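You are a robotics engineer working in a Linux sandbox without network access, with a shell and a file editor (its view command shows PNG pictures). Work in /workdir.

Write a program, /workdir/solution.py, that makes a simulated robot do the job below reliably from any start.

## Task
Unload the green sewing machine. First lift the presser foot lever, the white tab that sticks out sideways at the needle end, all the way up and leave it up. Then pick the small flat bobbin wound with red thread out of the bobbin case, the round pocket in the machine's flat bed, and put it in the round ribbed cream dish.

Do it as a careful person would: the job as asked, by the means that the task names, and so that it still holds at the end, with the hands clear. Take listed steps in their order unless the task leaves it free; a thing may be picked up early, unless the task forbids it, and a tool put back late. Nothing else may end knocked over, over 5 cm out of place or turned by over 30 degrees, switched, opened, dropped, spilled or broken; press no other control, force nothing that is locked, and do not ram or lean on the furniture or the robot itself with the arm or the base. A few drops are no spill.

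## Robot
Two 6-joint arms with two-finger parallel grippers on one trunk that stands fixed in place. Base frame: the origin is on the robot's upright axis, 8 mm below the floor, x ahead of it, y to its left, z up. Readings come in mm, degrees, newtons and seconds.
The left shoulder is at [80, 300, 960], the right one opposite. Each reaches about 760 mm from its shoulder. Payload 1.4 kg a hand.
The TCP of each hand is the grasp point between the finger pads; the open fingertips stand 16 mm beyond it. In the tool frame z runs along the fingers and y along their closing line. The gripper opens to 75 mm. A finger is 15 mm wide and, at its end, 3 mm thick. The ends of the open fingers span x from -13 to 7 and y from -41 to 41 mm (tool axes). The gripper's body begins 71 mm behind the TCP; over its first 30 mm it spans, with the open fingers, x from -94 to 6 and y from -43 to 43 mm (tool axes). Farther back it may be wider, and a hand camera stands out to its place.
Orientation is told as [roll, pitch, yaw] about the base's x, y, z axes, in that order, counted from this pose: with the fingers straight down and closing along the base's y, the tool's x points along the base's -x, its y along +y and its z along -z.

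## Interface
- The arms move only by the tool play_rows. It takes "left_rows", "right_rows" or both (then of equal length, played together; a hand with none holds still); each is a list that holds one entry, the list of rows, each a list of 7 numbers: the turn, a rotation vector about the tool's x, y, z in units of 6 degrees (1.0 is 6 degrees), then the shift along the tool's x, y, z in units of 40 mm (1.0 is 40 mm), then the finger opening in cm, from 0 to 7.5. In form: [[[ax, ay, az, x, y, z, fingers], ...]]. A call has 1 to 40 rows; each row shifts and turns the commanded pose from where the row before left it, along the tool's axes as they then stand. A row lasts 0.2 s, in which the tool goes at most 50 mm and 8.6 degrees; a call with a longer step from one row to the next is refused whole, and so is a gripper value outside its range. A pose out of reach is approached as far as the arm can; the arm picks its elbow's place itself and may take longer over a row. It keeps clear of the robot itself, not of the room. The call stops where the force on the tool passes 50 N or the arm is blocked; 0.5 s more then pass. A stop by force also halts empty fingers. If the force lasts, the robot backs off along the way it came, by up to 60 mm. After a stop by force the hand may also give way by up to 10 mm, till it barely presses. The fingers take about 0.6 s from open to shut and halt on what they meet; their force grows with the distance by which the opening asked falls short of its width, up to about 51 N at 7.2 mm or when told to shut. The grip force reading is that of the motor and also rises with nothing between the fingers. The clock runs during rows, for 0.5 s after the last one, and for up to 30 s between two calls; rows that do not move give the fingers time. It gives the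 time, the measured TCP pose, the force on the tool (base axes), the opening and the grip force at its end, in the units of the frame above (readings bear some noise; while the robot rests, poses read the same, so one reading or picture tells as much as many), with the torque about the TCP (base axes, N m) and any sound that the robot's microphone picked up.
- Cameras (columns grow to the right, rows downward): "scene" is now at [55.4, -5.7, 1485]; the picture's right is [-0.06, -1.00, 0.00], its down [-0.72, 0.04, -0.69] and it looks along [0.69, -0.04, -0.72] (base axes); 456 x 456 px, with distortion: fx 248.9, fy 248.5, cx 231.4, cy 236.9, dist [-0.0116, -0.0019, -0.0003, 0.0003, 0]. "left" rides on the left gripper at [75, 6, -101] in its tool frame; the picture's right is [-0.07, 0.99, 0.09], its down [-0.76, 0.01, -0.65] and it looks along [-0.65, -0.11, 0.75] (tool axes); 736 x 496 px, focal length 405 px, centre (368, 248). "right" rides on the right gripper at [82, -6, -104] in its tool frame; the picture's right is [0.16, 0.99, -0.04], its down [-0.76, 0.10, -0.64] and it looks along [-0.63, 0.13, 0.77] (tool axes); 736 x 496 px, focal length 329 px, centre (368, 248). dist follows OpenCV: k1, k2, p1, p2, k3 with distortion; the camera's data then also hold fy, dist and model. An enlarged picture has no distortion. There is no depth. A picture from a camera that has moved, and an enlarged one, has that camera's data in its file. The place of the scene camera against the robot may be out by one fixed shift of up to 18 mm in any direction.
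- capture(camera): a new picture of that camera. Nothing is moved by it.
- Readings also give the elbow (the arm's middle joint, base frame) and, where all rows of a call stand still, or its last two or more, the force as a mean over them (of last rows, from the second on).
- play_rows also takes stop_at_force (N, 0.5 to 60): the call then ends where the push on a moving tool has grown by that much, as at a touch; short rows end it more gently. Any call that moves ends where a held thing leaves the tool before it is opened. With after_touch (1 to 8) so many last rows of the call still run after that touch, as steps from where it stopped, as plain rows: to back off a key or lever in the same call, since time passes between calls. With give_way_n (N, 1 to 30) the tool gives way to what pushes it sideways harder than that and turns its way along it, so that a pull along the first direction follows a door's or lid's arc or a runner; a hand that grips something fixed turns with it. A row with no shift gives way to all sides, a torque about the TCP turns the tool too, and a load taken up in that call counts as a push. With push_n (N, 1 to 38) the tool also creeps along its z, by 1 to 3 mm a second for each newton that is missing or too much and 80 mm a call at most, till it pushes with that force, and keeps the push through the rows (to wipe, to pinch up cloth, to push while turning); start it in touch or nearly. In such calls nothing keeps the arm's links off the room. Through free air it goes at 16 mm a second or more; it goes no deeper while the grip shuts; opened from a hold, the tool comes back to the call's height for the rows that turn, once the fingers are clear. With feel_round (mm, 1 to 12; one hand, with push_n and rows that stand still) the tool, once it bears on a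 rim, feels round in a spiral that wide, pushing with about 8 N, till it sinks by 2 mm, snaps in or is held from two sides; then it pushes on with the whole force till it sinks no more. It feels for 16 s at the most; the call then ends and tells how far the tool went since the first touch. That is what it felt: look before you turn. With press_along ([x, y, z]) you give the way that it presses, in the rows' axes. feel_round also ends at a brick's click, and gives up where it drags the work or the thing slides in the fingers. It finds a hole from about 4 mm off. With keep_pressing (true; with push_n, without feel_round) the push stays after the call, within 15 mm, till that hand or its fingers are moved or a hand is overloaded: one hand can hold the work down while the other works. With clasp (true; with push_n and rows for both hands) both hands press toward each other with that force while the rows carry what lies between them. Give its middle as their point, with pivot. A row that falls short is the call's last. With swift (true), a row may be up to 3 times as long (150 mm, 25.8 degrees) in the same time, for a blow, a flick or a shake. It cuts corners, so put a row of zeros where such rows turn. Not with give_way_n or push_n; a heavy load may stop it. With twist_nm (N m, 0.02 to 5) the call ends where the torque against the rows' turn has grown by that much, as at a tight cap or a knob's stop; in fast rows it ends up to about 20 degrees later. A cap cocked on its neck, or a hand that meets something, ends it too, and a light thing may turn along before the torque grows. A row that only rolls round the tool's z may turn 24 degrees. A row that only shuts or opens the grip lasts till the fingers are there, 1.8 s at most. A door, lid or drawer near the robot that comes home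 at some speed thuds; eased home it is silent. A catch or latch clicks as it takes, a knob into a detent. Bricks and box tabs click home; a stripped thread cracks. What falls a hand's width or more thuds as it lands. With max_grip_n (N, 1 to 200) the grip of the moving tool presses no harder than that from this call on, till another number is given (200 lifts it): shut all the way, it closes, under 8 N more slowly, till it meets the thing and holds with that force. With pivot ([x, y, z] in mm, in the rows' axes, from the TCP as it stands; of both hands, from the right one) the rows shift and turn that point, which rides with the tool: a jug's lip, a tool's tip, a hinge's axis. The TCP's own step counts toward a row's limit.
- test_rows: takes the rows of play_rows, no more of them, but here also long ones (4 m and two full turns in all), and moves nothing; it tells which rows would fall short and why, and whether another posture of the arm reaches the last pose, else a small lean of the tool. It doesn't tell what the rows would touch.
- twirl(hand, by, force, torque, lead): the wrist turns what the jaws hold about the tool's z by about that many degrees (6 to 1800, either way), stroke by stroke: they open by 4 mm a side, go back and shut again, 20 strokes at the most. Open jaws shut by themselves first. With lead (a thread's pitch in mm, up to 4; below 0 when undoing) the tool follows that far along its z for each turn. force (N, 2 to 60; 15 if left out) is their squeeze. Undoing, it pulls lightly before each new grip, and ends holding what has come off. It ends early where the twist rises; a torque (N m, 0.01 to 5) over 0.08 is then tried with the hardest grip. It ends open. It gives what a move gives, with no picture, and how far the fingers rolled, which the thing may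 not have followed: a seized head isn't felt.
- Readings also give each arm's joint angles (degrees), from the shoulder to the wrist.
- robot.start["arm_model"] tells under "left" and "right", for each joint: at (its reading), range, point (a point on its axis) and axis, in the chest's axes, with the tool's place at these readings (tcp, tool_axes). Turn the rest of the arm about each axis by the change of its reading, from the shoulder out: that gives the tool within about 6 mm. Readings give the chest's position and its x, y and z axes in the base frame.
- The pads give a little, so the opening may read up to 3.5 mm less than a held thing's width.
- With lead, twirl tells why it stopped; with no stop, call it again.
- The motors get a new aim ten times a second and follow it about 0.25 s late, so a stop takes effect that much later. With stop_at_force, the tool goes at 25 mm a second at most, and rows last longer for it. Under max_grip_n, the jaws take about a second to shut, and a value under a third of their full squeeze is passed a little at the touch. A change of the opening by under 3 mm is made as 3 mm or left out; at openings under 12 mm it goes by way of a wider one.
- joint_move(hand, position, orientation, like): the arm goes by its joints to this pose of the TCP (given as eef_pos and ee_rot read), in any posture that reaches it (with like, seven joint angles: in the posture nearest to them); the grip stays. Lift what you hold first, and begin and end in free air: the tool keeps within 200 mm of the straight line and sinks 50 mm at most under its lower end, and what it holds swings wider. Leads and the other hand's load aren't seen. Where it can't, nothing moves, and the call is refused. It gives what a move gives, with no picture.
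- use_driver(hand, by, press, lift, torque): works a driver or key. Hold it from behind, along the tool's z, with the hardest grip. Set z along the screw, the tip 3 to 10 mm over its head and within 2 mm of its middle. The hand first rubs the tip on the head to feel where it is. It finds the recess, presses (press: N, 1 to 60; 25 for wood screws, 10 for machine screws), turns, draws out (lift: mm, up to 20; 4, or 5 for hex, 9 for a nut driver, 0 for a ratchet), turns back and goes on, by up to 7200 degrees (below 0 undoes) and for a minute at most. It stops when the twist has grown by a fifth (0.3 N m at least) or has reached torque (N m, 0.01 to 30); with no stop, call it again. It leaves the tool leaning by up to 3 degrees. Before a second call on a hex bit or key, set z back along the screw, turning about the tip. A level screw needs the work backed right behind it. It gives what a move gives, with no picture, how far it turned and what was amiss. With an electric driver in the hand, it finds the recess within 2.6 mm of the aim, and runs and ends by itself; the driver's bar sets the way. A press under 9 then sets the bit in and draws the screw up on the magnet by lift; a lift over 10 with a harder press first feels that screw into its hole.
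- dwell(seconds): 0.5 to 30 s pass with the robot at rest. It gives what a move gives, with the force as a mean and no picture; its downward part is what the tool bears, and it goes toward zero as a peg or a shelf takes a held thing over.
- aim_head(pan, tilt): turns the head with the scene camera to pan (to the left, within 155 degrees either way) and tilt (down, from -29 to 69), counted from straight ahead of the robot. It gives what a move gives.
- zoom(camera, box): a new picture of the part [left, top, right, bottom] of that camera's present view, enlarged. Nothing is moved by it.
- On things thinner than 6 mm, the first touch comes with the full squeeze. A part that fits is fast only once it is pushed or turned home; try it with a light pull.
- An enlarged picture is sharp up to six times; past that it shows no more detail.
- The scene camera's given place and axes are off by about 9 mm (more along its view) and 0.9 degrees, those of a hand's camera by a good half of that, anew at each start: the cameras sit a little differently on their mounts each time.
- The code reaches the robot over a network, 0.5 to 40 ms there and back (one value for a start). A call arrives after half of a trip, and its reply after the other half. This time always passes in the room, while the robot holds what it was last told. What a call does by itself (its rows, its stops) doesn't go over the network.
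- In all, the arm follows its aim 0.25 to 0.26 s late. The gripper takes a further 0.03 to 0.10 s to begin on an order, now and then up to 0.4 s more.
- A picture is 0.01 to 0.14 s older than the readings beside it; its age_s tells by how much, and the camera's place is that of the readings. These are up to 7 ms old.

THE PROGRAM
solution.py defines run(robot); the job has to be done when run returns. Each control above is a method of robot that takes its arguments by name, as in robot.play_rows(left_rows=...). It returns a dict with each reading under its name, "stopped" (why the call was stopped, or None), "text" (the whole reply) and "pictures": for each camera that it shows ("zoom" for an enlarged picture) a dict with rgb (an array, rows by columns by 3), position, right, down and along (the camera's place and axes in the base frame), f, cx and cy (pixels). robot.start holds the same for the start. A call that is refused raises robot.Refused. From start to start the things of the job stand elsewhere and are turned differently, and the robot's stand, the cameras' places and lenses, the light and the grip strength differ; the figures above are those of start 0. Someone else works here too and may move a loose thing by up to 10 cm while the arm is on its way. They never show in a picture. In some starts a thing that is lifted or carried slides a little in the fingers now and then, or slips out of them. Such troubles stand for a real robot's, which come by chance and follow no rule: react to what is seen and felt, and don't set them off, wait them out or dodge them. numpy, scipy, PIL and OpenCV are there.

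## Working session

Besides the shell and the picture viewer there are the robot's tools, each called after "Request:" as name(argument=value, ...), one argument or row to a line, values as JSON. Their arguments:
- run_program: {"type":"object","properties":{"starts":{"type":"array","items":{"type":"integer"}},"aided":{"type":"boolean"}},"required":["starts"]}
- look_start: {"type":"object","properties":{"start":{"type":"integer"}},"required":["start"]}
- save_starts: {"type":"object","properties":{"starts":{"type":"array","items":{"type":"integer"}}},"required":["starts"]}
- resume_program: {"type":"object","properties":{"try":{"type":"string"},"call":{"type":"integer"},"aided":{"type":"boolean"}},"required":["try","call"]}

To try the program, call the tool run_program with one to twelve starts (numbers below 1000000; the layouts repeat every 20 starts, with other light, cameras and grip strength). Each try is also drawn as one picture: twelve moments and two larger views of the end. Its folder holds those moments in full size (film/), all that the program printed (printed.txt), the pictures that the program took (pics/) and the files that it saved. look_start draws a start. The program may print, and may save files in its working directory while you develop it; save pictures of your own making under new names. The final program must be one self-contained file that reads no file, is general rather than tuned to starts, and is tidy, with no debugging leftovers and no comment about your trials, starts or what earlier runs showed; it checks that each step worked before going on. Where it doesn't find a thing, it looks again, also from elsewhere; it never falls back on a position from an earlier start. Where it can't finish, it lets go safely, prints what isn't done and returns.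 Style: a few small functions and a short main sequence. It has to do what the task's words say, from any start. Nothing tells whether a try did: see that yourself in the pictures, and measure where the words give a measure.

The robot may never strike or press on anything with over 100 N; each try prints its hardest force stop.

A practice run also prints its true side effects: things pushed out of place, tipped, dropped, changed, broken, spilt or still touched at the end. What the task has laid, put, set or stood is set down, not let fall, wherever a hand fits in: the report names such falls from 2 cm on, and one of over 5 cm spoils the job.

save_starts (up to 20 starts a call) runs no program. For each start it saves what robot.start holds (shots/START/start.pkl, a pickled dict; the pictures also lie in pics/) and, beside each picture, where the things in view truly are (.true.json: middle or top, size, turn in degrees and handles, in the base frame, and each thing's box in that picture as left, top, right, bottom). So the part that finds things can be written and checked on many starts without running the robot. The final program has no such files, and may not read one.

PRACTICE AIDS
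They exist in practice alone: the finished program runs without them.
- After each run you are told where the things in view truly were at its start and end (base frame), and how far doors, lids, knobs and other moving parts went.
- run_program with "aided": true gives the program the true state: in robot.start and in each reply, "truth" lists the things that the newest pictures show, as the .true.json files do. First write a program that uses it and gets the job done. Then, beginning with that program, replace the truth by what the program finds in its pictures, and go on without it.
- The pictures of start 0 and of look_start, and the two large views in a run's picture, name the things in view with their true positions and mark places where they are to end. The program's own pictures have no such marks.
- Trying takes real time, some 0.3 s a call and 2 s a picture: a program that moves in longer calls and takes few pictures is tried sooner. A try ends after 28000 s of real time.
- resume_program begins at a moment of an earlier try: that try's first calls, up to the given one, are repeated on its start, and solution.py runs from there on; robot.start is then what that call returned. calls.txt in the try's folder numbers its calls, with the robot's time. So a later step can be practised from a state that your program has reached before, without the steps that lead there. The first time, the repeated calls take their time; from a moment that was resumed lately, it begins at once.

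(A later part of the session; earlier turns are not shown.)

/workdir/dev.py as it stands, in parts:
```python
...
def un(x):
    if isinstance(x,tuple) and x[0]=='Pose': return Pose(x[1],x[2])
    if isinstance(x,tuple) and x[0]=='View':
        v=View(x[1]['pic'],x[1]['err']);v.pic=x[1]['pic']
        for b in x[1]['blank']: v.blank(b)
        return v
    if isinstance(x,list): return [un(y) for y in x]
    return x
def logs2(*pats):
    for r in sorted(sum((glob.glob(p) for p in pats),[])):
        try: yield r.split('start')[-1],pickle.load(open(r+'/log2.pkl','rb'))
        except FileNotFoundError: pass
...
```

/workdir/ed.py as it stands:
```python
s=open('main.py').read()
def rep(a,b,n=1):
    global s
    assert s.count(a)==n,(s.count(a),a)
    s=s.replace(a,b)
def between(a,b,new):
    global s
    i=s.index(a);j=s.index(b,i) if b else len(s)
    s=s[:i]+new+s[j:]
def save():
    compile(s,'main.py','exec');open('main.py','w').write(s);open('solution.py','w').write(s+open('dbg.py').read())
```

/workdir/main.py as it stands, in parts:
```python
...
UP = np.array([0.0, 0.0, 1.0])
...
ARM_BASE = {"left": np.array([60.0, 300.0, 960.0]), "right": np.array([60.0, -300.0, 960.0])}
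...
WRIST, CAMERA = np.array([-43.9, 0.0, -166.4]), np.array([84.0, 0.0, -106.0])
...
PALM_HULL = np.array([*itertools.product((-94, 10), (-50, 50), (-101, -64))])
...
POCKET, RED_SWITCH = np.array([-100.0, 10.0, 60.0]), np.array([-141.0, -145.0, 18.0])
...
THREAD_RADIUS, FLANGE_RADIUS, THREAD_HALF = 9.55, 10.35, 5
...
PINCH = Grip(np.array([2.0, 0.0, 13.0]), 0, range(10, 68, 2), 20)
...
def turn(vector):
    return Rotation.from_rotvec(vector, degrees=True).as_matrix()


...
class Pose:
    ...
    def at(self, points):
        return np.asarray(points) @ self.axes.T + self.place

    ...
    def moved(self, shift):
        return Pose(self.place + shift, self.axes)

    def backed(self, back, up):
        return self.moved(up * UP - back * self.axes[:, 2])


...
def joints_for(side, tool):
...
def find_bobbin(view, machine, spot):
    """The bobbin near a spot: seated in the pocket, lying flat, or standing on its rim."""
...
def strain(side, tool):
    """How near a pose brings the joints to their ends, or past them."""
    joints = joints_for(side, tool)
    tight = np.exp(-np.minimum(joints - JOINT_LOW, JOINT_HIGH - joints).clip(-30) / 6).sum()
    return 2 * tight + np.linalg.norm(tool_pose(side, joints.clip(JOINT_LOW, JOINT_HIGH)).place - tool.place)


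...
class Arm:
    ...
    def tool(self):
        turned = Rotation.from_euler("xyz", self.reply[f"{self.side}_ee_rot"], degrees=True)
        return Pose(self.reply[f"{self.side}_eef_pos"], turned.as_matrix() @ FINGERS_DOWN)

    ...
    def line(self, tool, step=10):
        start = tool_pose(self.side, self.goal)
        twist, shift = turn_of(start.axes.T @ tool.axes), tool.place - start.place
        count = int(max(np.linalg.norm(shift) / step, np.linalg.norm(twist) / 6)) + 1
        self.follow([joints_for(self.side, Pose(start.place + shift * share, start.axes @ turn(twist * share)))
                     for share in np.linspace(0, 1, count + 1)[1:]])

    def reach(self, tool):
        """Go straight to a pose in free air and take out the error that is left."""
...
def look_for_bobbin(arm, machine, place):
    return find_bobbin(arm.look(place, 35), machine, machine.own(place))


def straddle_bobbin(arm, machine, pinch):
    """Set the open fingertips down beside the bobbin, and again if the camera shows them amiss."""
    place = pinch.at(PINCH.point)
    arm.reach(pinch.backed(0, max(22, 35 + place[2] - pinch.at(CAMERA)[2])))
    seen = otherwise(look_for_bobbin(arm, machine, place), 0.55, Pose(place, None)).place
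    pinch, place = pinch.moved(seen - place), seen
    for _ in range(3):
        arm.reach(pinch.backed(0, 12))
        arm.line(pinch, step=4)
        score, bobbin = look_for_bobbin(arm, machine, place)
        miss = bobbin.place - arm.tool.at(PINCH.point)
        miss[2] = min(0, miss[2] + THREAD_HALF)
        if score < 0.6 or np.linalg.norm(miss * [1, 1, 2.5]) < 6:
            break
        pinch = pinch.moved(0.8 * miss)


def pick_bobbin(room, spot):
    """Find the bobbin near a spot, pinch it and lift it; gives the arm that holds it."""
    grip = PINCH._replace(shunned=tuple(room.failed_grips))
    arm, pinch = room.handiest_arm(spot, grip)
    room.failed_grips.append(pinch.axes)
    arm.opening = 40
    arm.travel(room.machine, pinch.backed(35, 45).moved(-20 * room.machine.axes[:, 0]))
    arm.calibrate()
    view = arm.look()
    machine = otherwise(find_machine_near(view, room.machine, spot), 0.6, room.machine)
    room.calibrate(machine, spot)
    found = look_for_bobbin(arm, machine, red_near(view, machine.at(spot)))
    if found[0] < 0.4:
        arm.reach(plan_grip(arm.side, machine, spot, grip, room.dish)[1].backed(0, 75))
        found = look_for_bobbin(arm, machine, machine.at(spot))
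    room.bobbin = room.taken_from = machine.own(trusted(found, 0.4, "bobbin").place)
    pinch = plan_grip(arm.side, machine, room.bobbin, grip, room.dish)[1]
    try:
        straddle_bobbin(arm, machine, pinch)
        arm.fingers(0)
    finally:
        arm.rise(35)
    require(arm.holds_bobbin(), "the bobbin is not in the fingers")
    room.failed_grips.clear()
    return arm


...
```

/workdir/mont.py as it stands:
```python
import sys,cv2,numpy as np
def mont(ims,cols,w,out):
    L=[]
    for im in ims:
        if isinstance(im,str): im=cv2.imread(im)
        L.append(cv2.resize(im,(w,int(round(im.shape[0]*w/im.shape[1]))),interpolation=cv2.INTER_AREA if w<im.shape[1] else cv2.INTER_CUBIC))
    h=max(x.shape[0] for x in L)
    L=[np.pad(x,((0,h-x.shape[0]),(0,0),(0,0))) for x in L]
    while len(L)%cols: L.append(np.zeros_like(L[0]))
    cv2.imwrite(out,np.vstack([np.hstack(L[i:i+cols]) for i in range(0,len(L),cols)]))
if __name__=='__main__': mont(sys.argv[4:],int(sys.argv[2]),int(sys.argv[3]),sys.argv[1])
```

```bash
cd /workdir && cat > t33.py <<'E'
exec(open('dev.py').read())
def toolof(rec):
    P=rec['blank'][2];A=np.linalg.lstsq(np.c_[PALM_HULL,np.ones(8)],P,rcond=None)[0];return Pose(A[3],A[:3].T)
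for s,L in logs2(*sys.argv[1:]):
    prev=None
    for e in L:
        if e['name']=='find_machine_near': prev=None
        if e['name']!='find_bobbin': continue
        a=e['a'];T=toolof(a[0][1]);M=un(a[1]);o=un(e['o'])
        if np.linalg.norm(a[2]-POCKET)>25: continue
        if o[0]<.5: o=find_bobbin(*un(a))
        side=min(ARM_BASE,key=lambda sd:strain(sd,T));q=joints_for(side,T)
        if prev is not None:
            R=turn(q[0]*UP);print(f'{s:>4} {side[0]} {prev[0][0]:.2f} {o[0]:.2f} lean {np.degrees(np.arccos(-T.axes[2,2])):.0f} d(rad,lat,z)',(o[1].place-prev[0][1].place)@R,'q',q.round(),'dq',(q-prev[1]).round(1))
        prev=(o,q)
E
python t33.py 'runs/01[458]_*'
```

```text
  45 r 0.85 0.79 lean 50 d(rad,lat,z) [2.4 1.  1.2] q [12. 66. 39. 25. -0. -0.] dq [  0.7  11.  -13.1  -2.   -0.6  -0.1]
  48 r 0.87 0.85 lean 45 d(rad,lat,z) [-0.1  1.1 -0.2] q [14. 64. 39. 32.  1. -5.] dq [  1.9  11.5 -15.3   3.3  -2.5  -2. ]
  52 l 0.85 0.86 lean 56 d(rad,lat,z) [1.4 3.7 0.3] q [ -6.  72.  31.  22.  15. -13.] dq [  2.   15.5 -24.1   7.8  -2.2  -0.6]
  53 l 0.69 0.73 lean 20 d(rad,lat,z) [ 1.4  0.9 -2. ] q [ 8. 50. 58. 54. -4.  8.] dq [ 1.1  8.9 -5.1 -3.  -1.2 -0.4]
  55 r 0.88 0.88 lean 43 d(rad,lat,z) [ 0.5 -4.4  0.4] q [18. 66. 35. 37.  1.  1.] dq [ -0.2  13.1 -16.9   5.3   1.5   1.1]
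  56 l 0.61 0.71 lean 22 d(rad,lat,z) [-5.1  4.3  9.5] q [ 7. 43. 74. 41. -6.  7.] dq [  1.3  -3.5  16.9 -17.5  -3.4  -1.1]
  62 l 0.54 0.68 lean 21 d(rad,lat,z) [-1.3 -0.2  1.6] q [ 4. 51. 57. 52. -2.  8.] dq [ 1.6  3.3  5.2 -7.  -0.6  4.2]
  77 r 0.87 0.70 lean 57 d(rad,lat,z) [0.7 0.8 7.7] q [15. 74. 32. 17. -1. -1.] dq [  0.1  19.9 -22.3  -2.9  -1.2  -1.8]
 100 r 0.79 0.85 lean 38 d(rad,lat,z) [ 1.4 -3.4 -0.6] q [13. 63. 35. 44.  2.  1.] dq [ -0.5  11.8 -10.2  -1.9   2.    0.7]
 100 r 0.78 0.85 lean 38 d(rad,lat,z) [ 1.6 -4.4 -1. ] q [13. 64. 34. 44.  2.  1.] dq [-0.9 10.  -5.8 -6.   2.   1.4]
 103 r 0.77 0.85 lean 41 d(rad,lat,z) [ 2.6 -0.6  0.3] q [17. 64. 33. 42. -2.  4.] dq [  0.9  13.7 -15.    1.   -2.4   3.7]
 107 r 0.85 0.62 lean 60 d(rad,lat,z) [-2.7 -9.  12.2] q [  7.  75.  29.  19.  26. -15.] dq [  1.8  16.3 -24.7   8.5  -1.    1.6]
 107 r 0.85 0.52 lean 60 d(rad,lat,z) [  0.6 -11.3  10.9] q [ 17.  74.  33.  16. -22.  11.] dq [ -3.   17.1 -21.9   1.2   3.7  -6.5]
 110 l 0.72 0.79 lean 39 d(rad,lat,z) [-9.9  1.9 -3.5] q [ 5. 62. 35. 44.  4. -3.] dq [  0.8   8.6   1.5 -19.6   3.4  -2.8]
 110 l 0.74 0.85 lean 45 d(rad,lat,z) [-6.4  3.1 -3.1] q [  2.  65.  30.  45.  23. -29.] dq [  2.5   7.6   0.6 -14.   -0.5   2.4]
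 110 l 0.68 0.85 lean 41 d(rad,lat,z) [-2.5 -0.5 -1.3] q [ 7. 60. 38. 41. -8. 16.] dq [-0.7  8.7 -5.3 -2.2  1.3  4.8]
 114 r 0.85 0.86 lean 51 d(rad,lat,z) [ 0.7  1.6 -0.8] q [19. 71. 31. 28.  6. -7.] dq [  2.   17.3 -22.8   6.   -5.8   2.5]
 114 r 0.79 0.84 lean 51 d(rad,lat,z) [ 4.9  2.  -2.4] q [ 18.  70.  31.  28.  10. -10.] dq [  1.1  16.7 -20.9   3.1  -1.6  -0.4]
  45 r 0.85 0.85 lean 47 d(rad,lat,z) [ 1.7 -0.8  1.8] q [12. 71. 28. 34. -0. -0.] dq [  0.5  16.7 -22.5   6.   -0.5  -0.7]
  56 l 0.64 0.64 lean 20 d(rad,lat,z) [-1.7  2.8 -0.7] q [ 6. 44. 69. 48. -5.  7.] dq [  0.3   2.8   7.7 -12.1  -2.2  -0.9]
  62 l 0.68 0.67 lean 18 d(rad,lat,z) [ 1.  -2.4 -0.9] q [ 4. 53. 54. 56. -2.  8.] dq [-0.4  4.8  2.4 -5.5  0.7  0. ]
  62 l 0.55 0.67 lean 19 d(rad,lat,z) [ 2.  -0.  -1.1] q [ 4. 51. 55. 55. -2.  8.] dq [ 0.1  8.4 -2.3 -4.9  0.9  0. ]
 100 r 0.85 0.84 lean 38 d(rad,lat,z) [ 0.7 -4.3 -0.8] q [13. 64. 35. 43.  2.  1.] dq [ -0.3  16.6 -18.6   2.4   2.4   0.8]
 100 r 0.84 0.86 lean 38 d(rad,lat,z) [ 1.8 -0.7 -0.3] q [12. 64. 38. 39.  2.  1.] dq [-0.5  0.2  3.5 -4.   0.5 -0.3]
 107 r 0.86 0.85 lean 60 d(rad,lat,z) [ -5.5 -10.6  13.9] q [  7.  75.  25.  24.  26. -15.] dq [  3.3  19.2 -35.4  18.4  -2.6   1.5]
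 107 r 0.85 0.52 lean 60 d(rad,lat,z) [13.9  7.5 -4.8] q [  6.  72.  39.  14.  26. -16.] dq [ -1.1  -3.4  13.4 -10.4   0.9  -0.9]
 107 r 0.85 0.83 lean 60 d(rad,lat,z) [ -7.  -12.6  16.1] q [ 18.  75.  24.  25. -26.  14.] dq [  0.   21.3 -33.3   8.1  -2.5  -3.7]
 107 r 0.83 0.00 lean 63 d(rad,lat,z) [-8.  22.1 -6.7] q [ 18.  75.  33.  12. -27.  14.] dq [ -0.1   0.1   9.3 -12.9  -0.3   0.1]
 110 l 0.72 0.79 lean 39 d(rad,lat,z) [-9.8  1.1 -4.4] q [ 5. 62. 35. 44.  4. -3.] dq [  2.8   6.6   3.3 -19.3   2.5  -1.3]
 110 l 0.79 0.86 lean 40 d(rad,lat,z) [-9.1 -7.2 -0.8] q [ 5. 57. 50. 34.  4. -3.] dq [ -0.   -5.2  14.8 -10.4   0.1   0.2]
 110 l 0.86 0.89 lean 40 d(rad,lat,z) [-1.8 -4.5 -0.2] q [ 5. 54. 55. 32.  4. -3.] dq [-0.5 -2.6  5.  -2.4  0.5 -0.5]
 110 l 0.89 0.86 lean 40 d(rad,lat,z) [ 0.2 -1.2  0. ] q [ 4. 53. 57. 30.  4. -4.] dq [-0.7 -1.3  2.5 -1.1  0.2 -0.2]
 112 l 0.85 0.83 lean 56 d(rad,lat,z) [0.9 3.7 0.3] q [ -0.  71.  29.  26. -17.  10.] dq [  0.5  18.5 -28.2   9.8  -1.5  -0.6]
 112 l 0.83 0.76 lean 57 d(rad,lat,z) [ 0.1 -0.8  0.1] q [  0.  71.  36.  17. -17.  11.] dq [ 0.4 -0.2  7.8 -8.9 -0.3  0.5]
 117 r 0.85 0.82 lean 59 d(rad,lat,z) [-6.   2.6  9.9] q [15. 73. 29. 19. -1. -1.] dq [  1.8  20.7 -34.1  12.5  -1.6  -0.6]
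 117 r 0.82 0.02 lean 59 d(rad,lat,z) [ 8.8  1.  -4.1] q [16. 70. 43.  8. -1. -1.] dq [  0.4  -3.1  13.8 -11.4  -0.2   0.2]
 121 l 0.72 0.73 lean 21 d(rad,lat,z) [-1.6  1.5 -0.2] q [ 3. 50. 58. 51. -2.  8.] dq [  2.    2.1   7.8 -11.2   0.4   2. ]
 121 l 0.73 0.82 lean 21 d(rad,lat,z) [ 0.9 -1.1 -1.4] q [ 3. 50. 62. 46. -2.  8.] dq [ 0.2  0.1  4.1 -4.5  0.   0.4]
```

```bash
cd /workdir && for r in 015_start107 018_start117 014_start77 018_start112; do echo == $r; grep -v '^$' runs/$r/printed.txt | awk '/find_bobbin/{f=1} f{print; if(++n>=11) exit}' | cut -c1-130; done; sed -n '37,44p' runs/018_start107/calls.txt | cut -c1-400; ls runs/018_start107 runs/018_start107/pics | head -40
```

```text
== 015_start107
find_bobbin 0.85 [748.7,-145.9,830.2] up [2.4,0.9] yaw 47.7 
  #37 55.2 r line/reach [741.1,-153.0,861.3] e [0.5,-0.9,0.8] w 39.5 
find_bobbin 0.47 [740.0,-160.9,842.0] up [2.5,0.7] yaw 47.7 
  #40 58.5 r line/reach [731.6,-167.9,862.3] e [-0.3,-0.8,-0.0] w 39.5 
  #41 60.2 r line/pick_bobbin [732.1,-167.6,851.2] e [0.2,-0.5,0.9] w 39.5 
  #42 61.4 r fingers/pick_bobbin [733.0,-167.7,851.9] e [1.1,-0.6,1.6] w 0.0 
  #43 63.3 r line/pick_bobbin [731.2,-169.1,881.7] e [-0.7,-2.0,-3.6] w 0.0 
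Trouble: the bobbin is not in the fingers
  #44 70.1 r send_home/survey [244.2,-366.9,897.6] e [0.2,0.1,-0.6] w 0.0 
find_machine 0.94 [825.8,-82.6,771.8] up [0.0,0.0] yaw 46.5 
scene fit 0.83 [826.4,-82.4,770.7]
== 018_start117
find_bobbin 0.85 [753.6,-111.0,826.1] up [2.6,2.2] yaw 51.4 
  #43 63.1 r line/reach [742.8,-114.1,879.1] e [-1.0,-0.5,0.9] w 40.3  hardest press of base,trunk or arm so far:34 N stops so far
find_bobbin 0.82 [747.1,-110.1,836.0] up [2.6,2.2] yaw 51.4 
  #46 64.7 r line/reach [736.3,-113.0,855.6] e [-1.0,-0.3,-0.8] w 40.3  hardest press of base,trunk or arm so far:34 N stops so fa
  #47 66.5 r line/straddle_bobbin [736.3,-111.8,848.0] e [-1.0,0.9,3.6] w 40.3  hardest press of base,trunk or arm so far:34 N sto
find_bobbin 0.02 [755.3,-106.7,831.9] up [56.2,-9.2] yaw 80.7 
  #50 69.0 r fingers/pick_bobbin [736.1,-110.7,847.7] e [-1.2,2.0,3.3] w 19.1  hardest press of base,trunk or arm so far:34 N stop
  #51 70.7 r line/rise [736.7,-112.0,877.6] e [-0.6,0.7,-1.8] w 19.1  hardest press of base,trunk or arm so far:34 N stops so far:
TESTDROP 0.37
  #52 73.1 r _travel/carry_to_dish [705.9,-109.9,926.5] e [-1.3,-1.3,-3.8] w 19.1  hardest press of base,trunk or arm so far:34 N 
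  #53 75.3 r _travel/carry_to_dish [609.8,-104.5,929.9] e [-1.4,2.7,-0.9] w 40.1  hardest press of base,trunk or arm so far:34 N s
== 014_start77
find_bobbin 0.87 [747.8,-113.6,828.4] up [2.5,2.5] yaw 51.6 
  #42 59.3 r line/reach [736.1,-115.4,859.0] e [-2.2,0.6,-0.2] w 39.7 
  #43 60.3 r reach/pick_bobbin [738.6,-115.6,859.3] e [0.3,0.4,0.1] w 39.7 
find_bobbin 0.7 [748.3,-112.7,836.1] up [2.5,2.4] yaw 51.6 
  #46 61.5 r line/reach [736.7,-114.4,851.4] e [-2.1,0.6,-5.5] w 39.7 
  #47 62.5 r reach/pick_bobbin [738.8,-114.8,860.8] e [0.0,0.2,3.9] w 39.7 
  #48 63.4 r reach/pick_bobbin [739.0,-115.4,855.5] e [0.2,-0.4,-1.4] w 39.7 
  #49 65.0 r line/pick_bobbin [742.7,-113.1,850.4] e [3.9,1.9,5.5] w 39.7 
  #50 66.1 r fingers/pick_bobbin [743.1,-113.5,850.0] e [4.3,1.5,5.1] w 19.1 
  #51 68.1 r line/pick_bobbin [737.2,-114.9,876.5] e [-1.6,0.1,-3.4] w 19.1 
TESTDROP 0.74
== 018_start112
find_bobbin 0.85 [756.6,255.4,842.6] up [0.6,1.2] yaw 40.3 
  #39 60.1 l line/reach [746.1,258.7,886.8] e [-1.4,-0.1,-0.8] w 39.7 
  #40 61.1 l reach/straddle_bobbin [747.5,258.1,887.2] e [-0.0,-0.7,-0.4] w 39.7 
find_bobbin 0.83 [757.4,259.1,842.8] up [0.6,1.2] yaw 40.3 
  #43 62.8 l line/reach [747.3,260.9,859.4] e [-1.1,-1.6,-4.4] w 39.7 
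  #44 63.8 l reach/straddle_bobbin [749.5,263.8,864.6] e [1.1,1.3,0.8] w 39.7 
  #45 64.8 l reach/straddle_bobbin [746.8,263.0,862.3] e [-1.6,0.5,-1.5] w 39.7 
  #46 65.8 l reach/straddle_bobbin [748.0,263.1,865.0] e [-0.4,0.6,1.2] w 39.7 
  #47 67.5 l line/straddle_bobbin [751.3,262.9,858.4] e [2.9,0.4,6.6] w 39.7 
find_bobbin 0.76 [757.5,258.4,842.9] up [0.6,1.0] yaw 40.3 
  #50 68.8 l fingers/pick_bobbin [751.1,263.1,857.9] e [2.7,0.6,6.1] w 19.1 
37 55.7 s play_rows
38 56.6 s play_rows
39 57.7 s play_rows
40 58.6 s play_rows
41 58.6 s capture
42 58.7 s zoom
43 60.5 s play_rows
44 62.2 s play_rows
runs/018_start107:
calls.txt
film
film.png
log2.pkl
pics
printed.txt
solution.py

runs/018_start107/pics:
000_left.json
000_left.png
000_right.json
000_right.png
000_scene.json
000_scene.png
004_zoom.json
004_zoom.png
005_zoom.json
005_zoom.png
006_zoom.json
006_zoom.png
007_zoom.json
007_zoom.png
010_right.json
010_right.png
011_zoom.json
011_zoom.png
012_right.json
012_right.png
015_right.json
015_right.png
025_right.json
025_right.png
028_zoom.json
028_zoom.png
029_zoom.json
029_zoom.png
030_zoom.json
030_zoom.png
```

```bash
cd /workdir && python - <<'E'
exec(open('ed.py').read())
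between('def straddle_bobbin(','def pick_bobbin(','''def hover_over_bobbin(arm, machine, pinch):
    """Correct the pose for the pinch from just above it, until two looks agree."""
    height = max(22, 35 + pinch.at(PINCH.point)[2] - pinch.at(CAMERA)[2])
    for gain in (1, 0.8, 0.7, 0.5):
        arm.reach(pinch.backed(0, height))
        score, bobbin = look_for_bobbin(arm, machine, pinch.at(PINCH.point))
        miss = (bobbin.place - pinch.at(PINCH.point)) * (score > 0.55)
        pinch = pinch.moved(gain * miss)
        if np.linalg.norm(miss) < 4:
            break
    return pinch


def straddle_bobbin(arm, machine, pinch):
    """Set the open fingertips down beside the bobbin, and again if the camera shows them amiss."""
    for _ in range(3):
        arm.reach(pinch.backed(0, 12))
        arm.line(pinch, step=4)
        score, bobbin = look_for_bobbin(arm, machine, pinch.at(PINCH.point))
        miss = bobbin.place - arm.tool.at(PINCH.point)
        miss[2] = min(0, miss[2] + THREAD_HALF)
        if score < 0.65 or np.linalg.norm(miss * [1, 1, 2.5]) < 6:
            break
        pinch = pinch.moved(0.8 * miss)


''')
rep('''        straddle_bobbin(arm, machine, pinch)
''','''        straddle_bobbin(arm, machine, hover_over_bobbin(arm, machine, pinch))
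''')
save()
E
echo ok
```

```text
ok
```

Request:
run_program(
  starts=[127,137,129,125,130,136,124,131,138,132],
)

```text
start 127: the program ran to its end; ended at 87 s after 67 calls; force stops 0; side effects: none; picture: runs/019_start127/film.png
truly, at the start (base frame, mm): presser foot lever middle [729.0, 25.0, 884.0], slid to 13.2 (shut 0.0, open 13.0); ramekin middle [558.0, -185.0, 805.0], turned 160.0 degrees; book middle [455.0, 492.0, 772.0], turned -45.0 degrees; book middle [454.0, 492.0, 735.0], turned -43.0 degrees; stiff leather strap middle [486.0, 97.0, 785.0], turned -38.0 degrees; book middle [455.0, 492.0, 708.0], turned -45.0 degrees; book middle [333.0, 567.0, 1051.0], turned -44.0 degrees; book middle [453.0, 493.0, 679.0], turned -43.0 degrees; potted money plant middle [648.0, 224.0, 909.0], turned -55.0 degrees; sewing machine switch middle [828.0, -285.0, 801.0], slid to -0.0 (shut 0.0, open 22.0); book middle [458.0, 489.0, 1258.0], turned -43.0 degrees
truly, at the end (base frame, mm): presser foot lever middle [731.0, 27.0, 897.0], slid to 0.0 (shut 0.0, open 13.0); wound bobbin middle [554.0, -187.0, 797.0], turned 110.0 degrees; ramekin middle [558.0, -185.0, 805.0], turned 160.0 degrees; book middle [455.0, 492.0, 772.0], turned -45.0 degrees; book middle [454.0, 492.0, 735.0], turned -43.0 degrees; stiff leather strap middle [486.0, 97.0, 785.0], turned -38.0 degrees; book middle [455.0, 492.0, 708.0], turned -45.0 degrees; book middle [333.0, 567.0, 1051.0], turned -44.0 degrees; book middle [453.0, 493.0, 679.0], turned -43.0 degrees; potted money plant middle [648.0, 224.0, 909.0], turned -55.0 degrees; sewing machine switch middle [828.0, -284.0, 801.0], slid to -0.0 (shut 0.0, open 22.0); book middle [458.0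, 489.0, 1258.0], turned -43.0 degrees
truly, parts that move: presser foot lever slides from 0 (shut) to 13 (open) mm: 13.2 at the start, -0 to 13.2 on the way, 0 at the end; sewing machine switch slides from 0 (shut) to 22 (open) mm: -0 at the start, -0 to -0 on the way, -0 at the end; sewing run key slides from 0 (shut) to 3 (open) mm: -0 at the start, -0 to -0 on the way, -0 at the end; stitch length dial turns from 0 (shut) to 120 (open) degrees: 0 at the start, 0 to 0 on the way, 0 at the end; needle bar slides from 0 (shut) to 19 (open) mm: -0 at the start, -0 to -0 on the way, -0 at the end; bobbin winder switch slides from 0 (shut) to 22 (open) mm: 0 at the start, 0 to 0 on the way, 0 at the end; hand wheel turns from 0 (shut) to 360 (open) degrees: -0 at the start, -0 to -0 on the way, -0 at the end; left craft sideboard door turns from 0 (shut) to 100 (open) degrees: 0 at the start, 0 to 0 on the way, 0 at the end

start 137: the program ran to its end; ended at 93 s after 67 calls; force stops 0; side effects: none; picture: runs/019_start137/film.png
truly, at the start (base frame, mm): presser foot lever middle [714.0, 59.0, 882.0], slid to 13.2 (shut 0.0, open 13.0); ramekin middle [502.0, -87.0, 806.0], turned -99.0 degrees; stiff leather strap middle [494.0, 103.0, 783.0], turned -28.0 degrees; potted money plant middle [672.0, 291.0, 907.0], turned -8.0 degrees; book middle [398.0, 498.0, 765.0], turned -39.0 degrees; book middle [397.0, 499.0, 729.0], turned -38.0 degrees; book middle [398.0, 498.0, 701.0], turned -40.0 degrees; book middle [396.0, 499.0, 675.0], turned -38.0 degrees; book middle [270.0, 562.0, 1057.0], turned -38.0 degrees; book middle [248.0, 587.0, 1062.0], turned -38.0 degrees
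truly, at the end (base frame, mm): presser foot lever middle [714.0, 59.0, 895.0], slid to 0.0 (shut 0.0, open 13.0); wound bobbin middle [507.0, -89.0, 796.0], turned 152.0 degrees; ramekin middle [507.0, -85.0, 806.0], turned -99.0 degrees; stiff leather strap middle [494.0, 103.0, 783.0], turned -28.0 degrees; potted money plant middle [672.0, 291.0, 907.0], turned -8.0 degrees; book middle [398.0, 498.0, 765.0], turned -39.0 degrees; book middle [397.0, 499.0, 729.0], turned -38.0 degrees; book middle [398.0, 498.0, 701.0], turned -40.0 degrees; book middle [396.0, 499.0, 675.0], turned -38.0 degrees; book middle [270.0, 562.0, 1057.0], turned -38.0 degrees; book middle [248.0, 587.0, 1062.0], turned -38.0 degrees
truly, parts that move: presser foot lever slides from 0 (shut) to 13 (open) mm: 13.2 at the start, -0 to 13.2 on the way, 0 at the end; needle bar slides from 0 (shut) to 19 (open) mm: -0 at the start, -0 to -0 on the way, -0 at the end; sewing run key slides from 0 (shut) to 3 (open) mm: -0 at the start, -0 to -0 on the way, -0 at the end; stitch length dial turns from 0 (shut) to 120 (open) degrees: 0 at the start, 0 to 0 on the way, 0 at the end; sewing machine switch slides from 0 (shut) to 22 (open) mm: -0 at the start, -0 to -0 on the way, -0 at the end; bobbin winder switch slides from 0 (shut) to 22 (open) mm: 0 at the start, 0 to 0 on the way, 0 at the end; hand wheel turns from 0 (shut) to 360 (open) degrees: -0 at the start, -0 to -0 on the way, -0 at the end; left craft sideboard door turns from 0 (shut) to 100 (open) degrees: 0 at the start, 0 to 0 on the way, 0 at the end

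start 129: the program ran to its end; ended at 87 s after 70 calls; force stops 0; side effects: none; picture: runs/019_start129/film.png
truly, at the start (base frame, mm): presser foot lever middle [715.0, 28.0, 889.0], slid to 13.2 (shut 0.0, open 13.0); ramekin middle [371.0, -42.0, 810.0], turned -51.0 degrees; stiff leather strap middle [511.0, 27.0, 790.0], turned -59.0 degrees; book middle [430.0, 487.0, 774.0], turned -43.0 degrees; potted money plant middle [705.0, 256.0, 914.0], turned -76.0 degrees; book middle [429.0, 488.0, 739.0], turned -42.0 degrees; book middle [430.0, 487.0, 711.0], turned -43.0 degrees; book middle [429.0, 489.0, 684.0], turned -42.0 degrees; book middle [307.0, 560.0, 1060.0], turned -42.0 degrees; book middle [286.0, 586.0, 1069.0], turned -42.0 degrees; needle bar middle [730.0, -12.0, 902.0], slid to -0.0 (shut 0.0, open 19.0); book middle [260.0, 605.0, 1066.0], turned -42.0 degrees; sewing machine switch middle [823.0, -280.0, 807.0], slid to -0.0 (shut 0.0, open 22.0); sewing run key middle [765.0, -82.0, 1009.0], slid to -0.0 (shut 0.0, open 3.0)
truly, at the end (base frame, mm): presser foot lever middle [716.0, 28.0, 902.0], slid to 0.0 (shut 0.0, open 13.0); wound bobbin middle [367.0, -51.0, 802.0], turned 171.0 degrees; ramekin middle [372.0, -41.0, 810.0], turned -51.0 degrees; stiff leather strap middle [511.0, 27.0, 790.0], turned -59.0 degrees; book middle [430.0, 487.0, 774.0], turned -43.0 degrees; potted money plant middle [705.0, 256.0, 914.0], turned -76.0 degrees; book middle [429.0, 488.0, 739.0], turned -42.0 degrees; book middle [430.0, 487.0, 711.0], turned -43.0 degrees; book middle [429.0, 489.0, 684.0], turned -42.0 degrees; book middle [307.0, 560.0, 1060.0], turned -42.0 degrees; book middle [286.0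, 586.0, 1069.0], turned -42.0 degrees; needle bar middle [730.0, -11.0, 902.0], slid to -0.0 (shut 0.0, open 19.0); book middle [260.0, 605.0, 1066.0], turned -42.0 degrees; sewing run key middle [766.0, -82.0, 1009.0], slid to -0.0 (shut 0.0, open 3.0)
truly, parts that move: presser foot lever slides from 0 (shut) to 13 (open) mm: 13.2 at the start, -0 to 13.2 on the way, 0 at the end; needle bar slides from 0 (shut) to 19 (open) mm: -0 at the start, -0 to -0 on the way, -0 at the end; sewing machine switch slides from 0 (shut) to 22 (open) mm: -0 at the start, -0 to -0 on the way, -0 at the end; sewing run key slides from 0 (shut) to 3 (open) mm: -0 at the start, -0 to -0 on the way, -0 at the end; stitch length dial turns from 0 (shut) to 120 (open) degrees: 0 at the start, 0 to 0 on the way, 0 at the end; bobbin winder switch slides from 0 (shut) to 22 (open) mm: 0 at the start, 0 to 0 on the way, 0 at the end; hand wheel turns from 0 (shut) to 360 (open) degrees: -0 at the start, -0 to -0 on the way, -0 at the end; left craft sideboard door turns from 0 (shut) to 100 (open) degrees: 0 at the start, 0 to 0 on the way, 0 at the end

start 125: the program ran to its end; ended at 84 s after 63 calls; force stops 0; side effects: none; picture: runs/019_start125/film.png
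truly, at the start (base frame, mm): presser foot lever middle [713.0, 9.0, 884.0], slid to 13.2 (shut 0.0, open 13.0); wound bobbin middle [720.0, -165.0, 844.0], turned 134.0 degrees; ramekin middle [439.0, -99.0, 806.0], turned -154.0 degrees; book middle [463.0, 488.0, 775.0], turned -48.0 degrees; book middle [462.0, 489.0, 738.0], turned -46.0 degrees; book middle [463.0, 488.0, 710.0], turned -48.0 degrees; book middle [461.0, 490.0, 680.0], turned -46.0 degrees; book middle [345.0, 570.0, 1051.0], turned -46.0 degrees; stiff leather strap middle [502.0, 50.0, 785.0], turned -65.0 degrees; book middle [327.0, 598.0, 1064.0], turned -46.0 degrees; book middle [302.0, 619.0, 1061.0], turned -46.0 degrees; potted money plant middle [673.0, 287.0, 909.0], turned 5.0 degrees; book middle [282.0, 647.0, 1070.0], turned -46.0 degrees; sewing machine switch middle [797.0, -306.0, 802.0], slid to -0.0 (shut 0.0, open 22.0); book middle [251.0, 664.0, 1065.0], turned -46.0 degrees; needle bar middle [724.0, -32.0, 897.0], slid to -0.0 (shut 0.0, open 19.0)
truly, at the end (base frame, mm): presser foot lever middle [713.0, 9.0, 897.0], slid to 0.0 (shut 0.0, open 13.0); wound bobbin middle [434.0, -105.0, 798.0], turned 148.0 degrees; ramekin middle [441.0, -98.0, 806.0], turned -154.0 degrees; book middle [463.0, 488.0, 775.0], turned -48.0 degrees; book middle [462.0, 489.0, 738.0], turned -46.0 degrees; book middle [463.0, 488.0, 710.0], turned -48.0 degrees; book middle [461.0, 490.0, 680.0], turned -46.0 degrees; book middle [345.0, 570.0, 1051.0], turned -46.0 degrees; stiff leather strap middle [502.0, 50.0, 785.0], turned -65.0 degrees; book middle [327.0, 598.0, 1064.0], turned -46.0 degrees; book middle [302.0, 619.0, 1061.0], turned -46.0 degrees; potted money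 plant middle [673.0, 287.0, 909.0], turned 5.0 degrees; book middle [282.0, 647.0, 1070.0], turned -46.0 degrees; sewing machine switch middle [797.0, -306.0, 802.0], slid to -0.0 (shut 0.0, open 22.0); book middle [251.0, 664.0, 1065.0], turned -46.0 degrees; needle bar middle [724.0, -31.0, 897.0], slid to -0.0 (shut 0.0, open 19.0)
truly, parts that move: presser foot lever slides from 0 (shut) to 13 (open) mm: 13.2 at the start, -0 to 13.2 on the way, 0 at the end; sewing machine switch slides from 0 (shut) to 22 (open) mm: -0 at the start, -0 to -0 on the way, -0 at the end; needle bar slides from 0 (shut) to 19 (open) mm: -0 at the start, -0 to -0 on the way, -0 at the end; sewing run key slides from 0 (shut) to 3 (open) mm: -0 at the start, -0 to -0 on the way, -0 at the end; stitch length dial turns from 0 (shut) to 120 (open) degrees: 0 at the start, 0 to 0 on the way, 0 at the end; hand wheel turns from 0 (shut) to 360 (open) degrees: -0 at the start, -0 to -0 on the way, -0 at the end

start 130: the program ran to its end; ended at 106 s after 79 calls; force stops 0; side effects: none; picture: runs/019_start130/film.png
truly, at the start (base frame, mm): presser foot lever middle [530.0, 464.0, 887.0], slid to 13.2 (shut 0.0, open 13.0); ramekin middle [514.0, 204.0, 810.0], turned -20.0 degrees; stiff leather strap middle [340.0, 349.0, 788.0], turned 9.0 degrees; needle bar middle [566.0, 442.0, 901.0], slid to -0.0 (shut 0.0, open 19.0); potted money plant middle [363.0, 573.0, 912.0], turned 47.0 degrees; sewing machine middle [670.0, 440.0, 923.0], turned -4.0 degrees; stitch length dial middle [806.0, 386.0, 912.0], turned to 0.0 degrees (shut 0.0, open 120.0)
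truly, at the end (base frame, mm): presser foot lever middle [531.0, 465.0, 900.0], slid to 0.0 (shut 0.0, open 13.0); wound bobbin middle [515.0, 204.0, 801.0], turned 157.0 degrees; ramekin middle [514.0, 204.0, 810.0], turned -20.0 degrees; stiff leather strap middle [340.0, 349.0, 788.0], turned 9.0 degrees; potted money plant middle [363.0, 573.0, 912.0], turned 47.0 degrees; book middle [22.0, 649.0, 769.0], turned -5.0 degrees; book middle [21.0, 649.0, 735.0], turned -4.0 degrees; sewing run key middle [638.0, 409.0, 1007.0], slid to -0.0 (shut 0.0, open 3.0); book middle [22.0, 649.0, 707.0], turned -5.0 degrees; book middle [20.0, 649.0, 681.0], turned -4.0 degrees
truly, parts that move: presser foot lever slides from 0 (shut) to 13 (open) mm: 13.2 at the start, -0 to 13.2 on the way, 0 at the end; needle bar slides from 0 (shut) to 19 (open) mm: -0 at the start, -0 to -0 on the way, -0 at the end; stitch length dial turns from 0 (shut) to 120 (open) degrees: 0 at the start, 0 to 0 on the way, 0 at the end; sewing run key slides from 0 (shut) to 3 (open) mm: -0 at the start, -0 to -0 on the way, -0 at the end; sewing machine switch slides from 0 (shut) to 22 (open) mm: -0 at the start, -0 to -0 on the way, -0 at the end; bobbin winder switch slides from 0 (shut) to 22 (open) mm: 0 at the start, 0 to 0 on the way, 0 at the end; hand wheel turns from 0 (shut) to 360 (open) degrees: -0 at the start, -0 to -0 on the way, -0 at the end; left craft sideboard door turns from 0 (shut) to 100 (open) degrees: 11.7 at the start, 11.7 to 11.7 on the way, 11.7 at the end

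start 136: the program ran to its end; ended at 99 s after 63 calls; force stops 0; side effects: none; picture: runs/019_start136/film.png
truly, at the start (base frame, mm): presser foot lever middle [418.0, 462.0, 870.0], slid to 13.2 (shut 0.0, open 13.0); wound bobbin middle [548.0, 347.0, 830.0], turned 180.0 degrees; ramekin middle [407.0, 197.0, 795.0], turned 105.0 degrees; needle bar middle [455.0, 443.0, 884.0], slid to -0.0 (shut 0.0, open 19.0); stiff leather strap middle [271.0, 359.0, 771.0], turned -10.0 degrees; sewing machine middle [559.0, 447.0, 906.0], turned 0.0 degrees; potted money plant middle [264.0, 603.0, 895.0], turned 39.0 degrees; bobbin winder switch middle [667.0, 442.0, 1031.0], slid to 0.0 (shut 0.0, open 22.0); hand wheel middle [761.0, 467.0, 975.0], turned to -0.0 degrees (shut 0.0, open 360.0)
truly, at the end (base frame, mm): presser foot lever middle [418.0, 462.0, 883.0], slid to 0.0 (shut 0.0, open 13.0); wound bobbin middle [405.0, 193.0, 785.0], turned 165.0 degrees; ramekin middle [407.0, 197.0, 795.0], turned 105.0 degrees; stiff leather strap middle [271.0, 359.0, 771.0], turned -10.0 degrees; potted money plant middle [264.0, 603.0, 895.0], turned 39.0 degrees; sewing run key middle [528.0, 414.0, 990.0], slid to -0.0 (shut 0.0, open 3.0); sewing machine middle [559.0, 447.0, 906.0], turned 0.0 degrees; book middle [-102.0, 612.0, 756.0], turned -1.0 degrees
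truly, parts that move: presser foot lever slides from 0 (shut) to 13 (open) mm: 13.2 at the start, -0 to 13.2 on the way, 0 at the end; needle bar slides from 0 (shut) to 19 (open) mm: -0 at the start, -0 to -0 on the way, -0 at the end; bobbin winder switch slides from 0 (shut) to 22 (open) mm: 0 at the start, 0 to 0 on the way, 0 at the end; hand wheel turns from 0 (shut) to 360 (open) degrees: -0 at the start, -0 to -0 on the way, -0 at the end; sewing machine switch slides from 0 (shut) to 22 (open) mm: -0 at the start, -0 to -0 on the way, -0 at the end; sewing run key slides from 0 (shut) to 3 (open) mm: -0 at the start, -0 to -0 on the way, -0 at the end; stitch length dial turns from 0 (shut) to 120 (open) degrees: 0 at the start, 0 to 0 on the way, 0 at the end; desk fan speed dial turns from 0 (shut) to 120 (open) degrees: 0 at the start, 0 to 0 on the way, 0 at the end

start 124: the program ran to its end; ended at 85 s after 65 calls; force stops 0; side effects: none; picture: runs/019_start124/film.png
truly, at the start (base frame, mm): presser foot lever middle [656.0, -58.0, 888.0], slid to 13.2 (shut 0.0, open 13.0); wound bobbin middle [655.0, -232.0, 848.0], turned 131.0 degrees; ramekin middle [470.0, -205.0, 811.0], turned -180.0 degrees; book middle [314.0, 520.0, 1065.0], turned -49.0 degrees; book middle [297.0, 548.0, 1067.0], turned -49.0 degrees; stiff leather strap middle [457.0, -59.0, 789.0], turned -54.0 degrees; book middle [273.0, 570.0, 1065.0], turned -49.0 degrees; book middle [430.0, 430.0, 1262.0], turned -48.0 degrees; book middle [254.0, 599.0, 1074.0], turned -49.0 degrees; book middle [429.0, 432.0, 1291.0], turned -52.0 degrees; book middle [428.0, 433.0, 770.0], turned -50.0 degrees; book middle [225.0, 618.0, 1070.0], turned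 -49.0 degrees; book middle [432.0, 428.0, 1315.0], turned -46.0 degrees; needle bar middle [665.0, -99.0, 901.0], slid to -0.0 (shut 0.0, open 19.0); sewing run key middle [692.0, -173.0, 1008.0], slid to -0.0 (shut 0.0, open 3.0); book middle [427.0, 434.0, 736.0], turned -49.0 degrees
truly, at the end (base frame, mm): presser foot lever middle [657.0, -57.0, 901.0], slid to 0.0 (shut 0.0, open 13.0); wound bobbin middle [503.0, -291.0, 802.0], turned 116.0 degrees; ramekin middle [507.0, -289.0, 811.0], turned -179.0 degrees; book middle [314.0, 520.0, 1065.0], turned -49.0 degrees; book middle [297.0, 548.0, 1067.0], turned -49.0 degrees; stiff leather strap middle [457.0, -59.0, 789.0], turned -54.0 degrees; book middle [273.0, 570.0, 1065.0], turned -49.0 degrees; book middle [430.0, 430.0, 1262.0], turned -48.0 degrees; book middle [254.0, 599.0, 1074.0], turned -49.0 degrees; book middle [429.0, 432.0, 1291.0], turned -52.0 degrees; book middle [428.0, 433.0, 770.0], turned -50.0 degrees; book middle [225.0, 618.0, 1070.0], turned -49.0 degrees; book middle [432.0, 428.0, 1315.0], turned -46.0 degrees; needle bar middle [666.0, -98.0, 901.0], slid to -0.0 (shut 0.0, open 19.0); sewing run key middle [693.0, -173.0, 1008.0], slid to -0.0 (shut 0.0, open 3.0); book middle [427.0, 434.0, 736.0], turned -49.0 degrees
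truly, parts that move: presser foot lever slides from 0 (shut) to 13 (open) mm: 13.2 at the start, 0 to 13.2 on the way, 0 at the end; needle bar slides from 0 (shut) to 19 (open) mm: -0 at the start, -0 to -0 on the way, -0 at the end; sewing run key slides from 0 (shut) to 3 (open) mm: -0 at the start, -0 to -0 on the way, -0 at the end; sewing machine switch slides from 0 (shut) to 22 (open) mm: -0 at the start, -0 to -0 on the way, -0 at the end; stitch length dial turns from 0 (shut) to 120 (open) degrees: 0 at the start, 0 to 0 on the way, 0 at the end; bobbin winder switch slides from 0 (shut) to 22 (open) mm: 0 at the start, 0 to 0 on the way, 0 at the end; hand wheel turns from 0 (shut) to 360 (open) degrees: -0 at the start, -0 to -0 on the way, -0 at the end

start 131: the program ran to its end; ended at 102 s after 75 calls; force stops 0; side effects: none; picture: runs/019_start131/film.png
truly, at the start (base frame, mm): presser foot lever middle [672.0, 105.0, 878.0], slid to 13.2 (shut 0.0, open 13.0); wound bobbin middle [686.0, -69.0, 838.0], turned 136.0 degrees; ramekin middle [363.0, 20.0, 801.0], turned 149.0 degrees; potted money plant middle [574.0, 311.0, 903.0], turned -83.0 degrees; stiff leather strap middle [474.0, 117.0, 779.0], turned -76.0 degrees; book middle [402.0, 573.0, 762.0], turned -45.0 degrees; book middle [401.0, 574.0, 726.0], turned -44.0 degrees; book middle [402.0, 573.0, 699.0], turned -45.0 degrees; book middle [401.0, 575.0, 672.0], turned -44.0 degrees; sewing machine switch middle [769.0, -206.0, 796.0], slid to -0.0 (shut 0.0, open 22.0); empty bobbin middle [815.0, -381.0, 784.0], turned -44.0 degrees; sewing run key middle [718.0, -7.0, 998.0], slid to -0.0 (shut 0.0, open 3.0)
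truly, at the end (base frame, mm): presser foot lever middle [672.0, 105.0, 891.0], slid to 0.0 (shut 0.0, open 13.0); wound bobbin middle [362.0, 17.0, 792.0], turned 162.0 degrees; ramekin middle [363.0, 20.0, 801.0], turned 149.0 degrees; potted money plant middle [574.0, 311.0, 903.0], turned -83.0 degrees; stiff leather strap middle [474.0, 117.0, 779.0], turned -76.0 degrees; book middle [402.0, 573.0, 762.0], turned -45.0 degrees; book middle [401.0, 574.0, 726.0], turned -44.0 degrees; book middle [402.0, 573.0, 699.0], turned -45.0 degrees; book middle [401.0, 575.0, 672.0], turned -44.0 degrees; empty bobbin middle [815.0, -381.0, 784.0], turned -44.0 degrees
truly, parts that move: presser foot lever slides from 0 (shut) to 13 (open) mm: 13.2 at the start, -0 to 13.2 on the way, 0 at the end; sewing machine switch slides from 0 (shut) to 22 (open) mm: -0 at the start, -0 to -0 on the way, -0 at the end; sewing run key slides from 0 (shut) to 3 (open) mm: -0 at the start, -0 to -0 on the way, -0 at the end; needle bar slides from 0 (shut) to 19 (open) mm: -0 at the start, -0 to -0 on the way, -0 at the end; stitch length dial turns from 0 (shut) to 120 (open) degrees: 0 at the start, 0 to 0 on the way, 0 at the end; hand wheel turns from 0 (shut) to 360 (open) degrees: -0 at the start, -0 to -0 on the way, -0 at the end; left craft sideboard door turns from 0 (shut) to 100 (open) degrees: 0 at the start, 0 to 0 on the way, 0 at the end

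start 138: the program ran to its end; ended at 91 s after 69 calls; force stops 0; side effects: none; picture: runs/019_start138/film.png
truly, at the start (base frame, mm): presser foot lever middle [631.0, 148.0, 875.0], slid to 13.2 (shut 0.0, open 13.0); wound bobbin middle [656.0, -24.0, 835.0], turned 140.0 degrees; ramekin middle [346.0, 22.0, 798.0], turned -125.0 degrees; potted money plant middle [559.0, 366.0, 900.0], turned -56.0 degrees; stiff leather strap middle [456.0, 130.0, 776.0], turned -17.0 degrees; book middle [331.0, 598.0, 759.0], turned -41.0 degrees; book middle [330.0, 599.0, 724.0], turned -40.0 degrees; book middle [331.0, 598.0, 697.0], turned -42.0 degrees; book middle [329.0, 600.0, 669.0], turned -40.0 degrees; sewing run key middle [684.0, 40.0, 994.0], slid to -0.0 (shut 0.0, open 3.0); thread spool middle [817.0, -216.0, 797.0], turned -57.0 degrees; sewing machine middle [729.0, 46.0, 910.0], turned -40.0 degrees; book middle [205.0, 667.0, 1051.0], turned -40.0 degrees
truly, at the end (base frame, mm): presser foot lever middle [632.0, 149.0, 888.0], slid to 0.0 (shut 0.0, open 13.0); wound bobbin middle [342.0, 21.0, 789.0], turned 164.0 degrees; ramekin middle [347.0, 22.0, 798.0], turned -125.0 degrees; potted money plant middle [559.0, 366.0, 900.0], turned -56.0 degrees; stiff leather strap middle [456.0, 130.0, 776.0], turned -17.0 degrees; book middle [331.0, 598.0, 759.0], turned -41.0 degrees; book middle [330.0, 599.0, 724.0], turned -40.0 degrees; book middle [331.0, 598.0, 697.0], turned -42.0 degrees; book middle [329.0, 600.0, 669.0], turned -40.0 degrees; sewing run key middle [685.0, 40.0, 994.0], slid to -0.0 (shut 0.0, open 3.0); thread spool middle [817.0, -216.0, 797.0], turned -57.0 degrees; sewing machine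 middle [729.0, 46.0, 910.0], turned -41.0 degrees; book middle [205.0, 667.0, 1051.0], turned -40.0 degrees
truly, parts that move: presser foot lever slides from 0 (shut) to 13 (open) mm: 13.2 at the start, 0 to 13.2 on the way, 0 at the end; sewing run key slides from 0 (shut) to 3 (open) mm: -0 at the start, -0 to -0 on the way, -0 at the end; needle bar slides from 0 (shut) to 19 (open) mm: -0 at the start, -0 to -0 on the way, -0 at the end; sewing machine switch slides from 0 (shut) to 22 (open) mm: -0 at the start, -0 to -0 on the way, -0 at the end; stitch length dial turns from 0 (shut) to 120 (open) degrees: 0 at the start, 0 to 0 on the way, 0 at the end; hand wheel turns from 0 (shut) to 360 (open) degrees: -0 at the start, -0 to -0 on the way, -0 at the end; bobbin winder switch slides from 0 (shut) to 22 (open) mm: 0 at the start, 0 to 0 on the way, 0 at the end; left craft sideboard door turns from 0 (shut) to 100 (open) degrees: 0 at the start, 0 to 0 on the way, 0 at the end

start 132: the program ran to its end; ended at 87 s after 60 calls; force stops 0; side effects: none; picture: runs/019_start132/film.png
truly, at the start (base frame, mm): presser foot lever middle [762.0, 432.0, 882.0], slid to 13.2 (shut 0.0, open 13.0); ramekin middle [628.0, 227.0, 806.0], turned 113.0 degrees; stiff leather strap middle [599.0, 456.0, 783.0], turned -57.0 degrees
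truly, at the end (base frame, mm): presser foot lever middle [763.0, 433.0, 895.0], slid to 0.0 (shut 0.0, open 13.0); wound bobbin middle [628.0, 227.0, 796.0], turned 146.0 degrees; ramekin middle [628.0, 227.0, 806.0], turned 113.0 degrees; stiff leather strap middle [599.0, 456.0, 783.0], turned -57.0 degrees
truly, parts that move: presser foot lever slides from 0 (shut) to 13 (open) mm: 13.2 at the start, 0 to 13.2 on the way, 0 at the end; sewing run key slides from 0 (shut) to 3 (open) mm: -0 at the start, -0 to -0 on the way, -0 at the end; stitch length dial turns from 0 (shut) to 120 (open) degrees: 0 at the start, 0 to 0 on the way, 0 at the end; sewing machine switch slides from 0 (shut) to 22 (open) mm: -0 at the start, -0 to -0 on the way, -0 at the end; hand wheel turns from 0 (shut) to 360 (open) degrees: -0 at the start, -0 to -0 on the way, -0 at the end; needle bar slides from 0 (shut) to 19 (open) mm: -0 at the start, -0 to -0 on the way, -0 at the end; left craft sideboard door turns from 0 (shut) to 100 (open) degrees: 0 at the start, 0 to 0 on the way, 0 at the end
```

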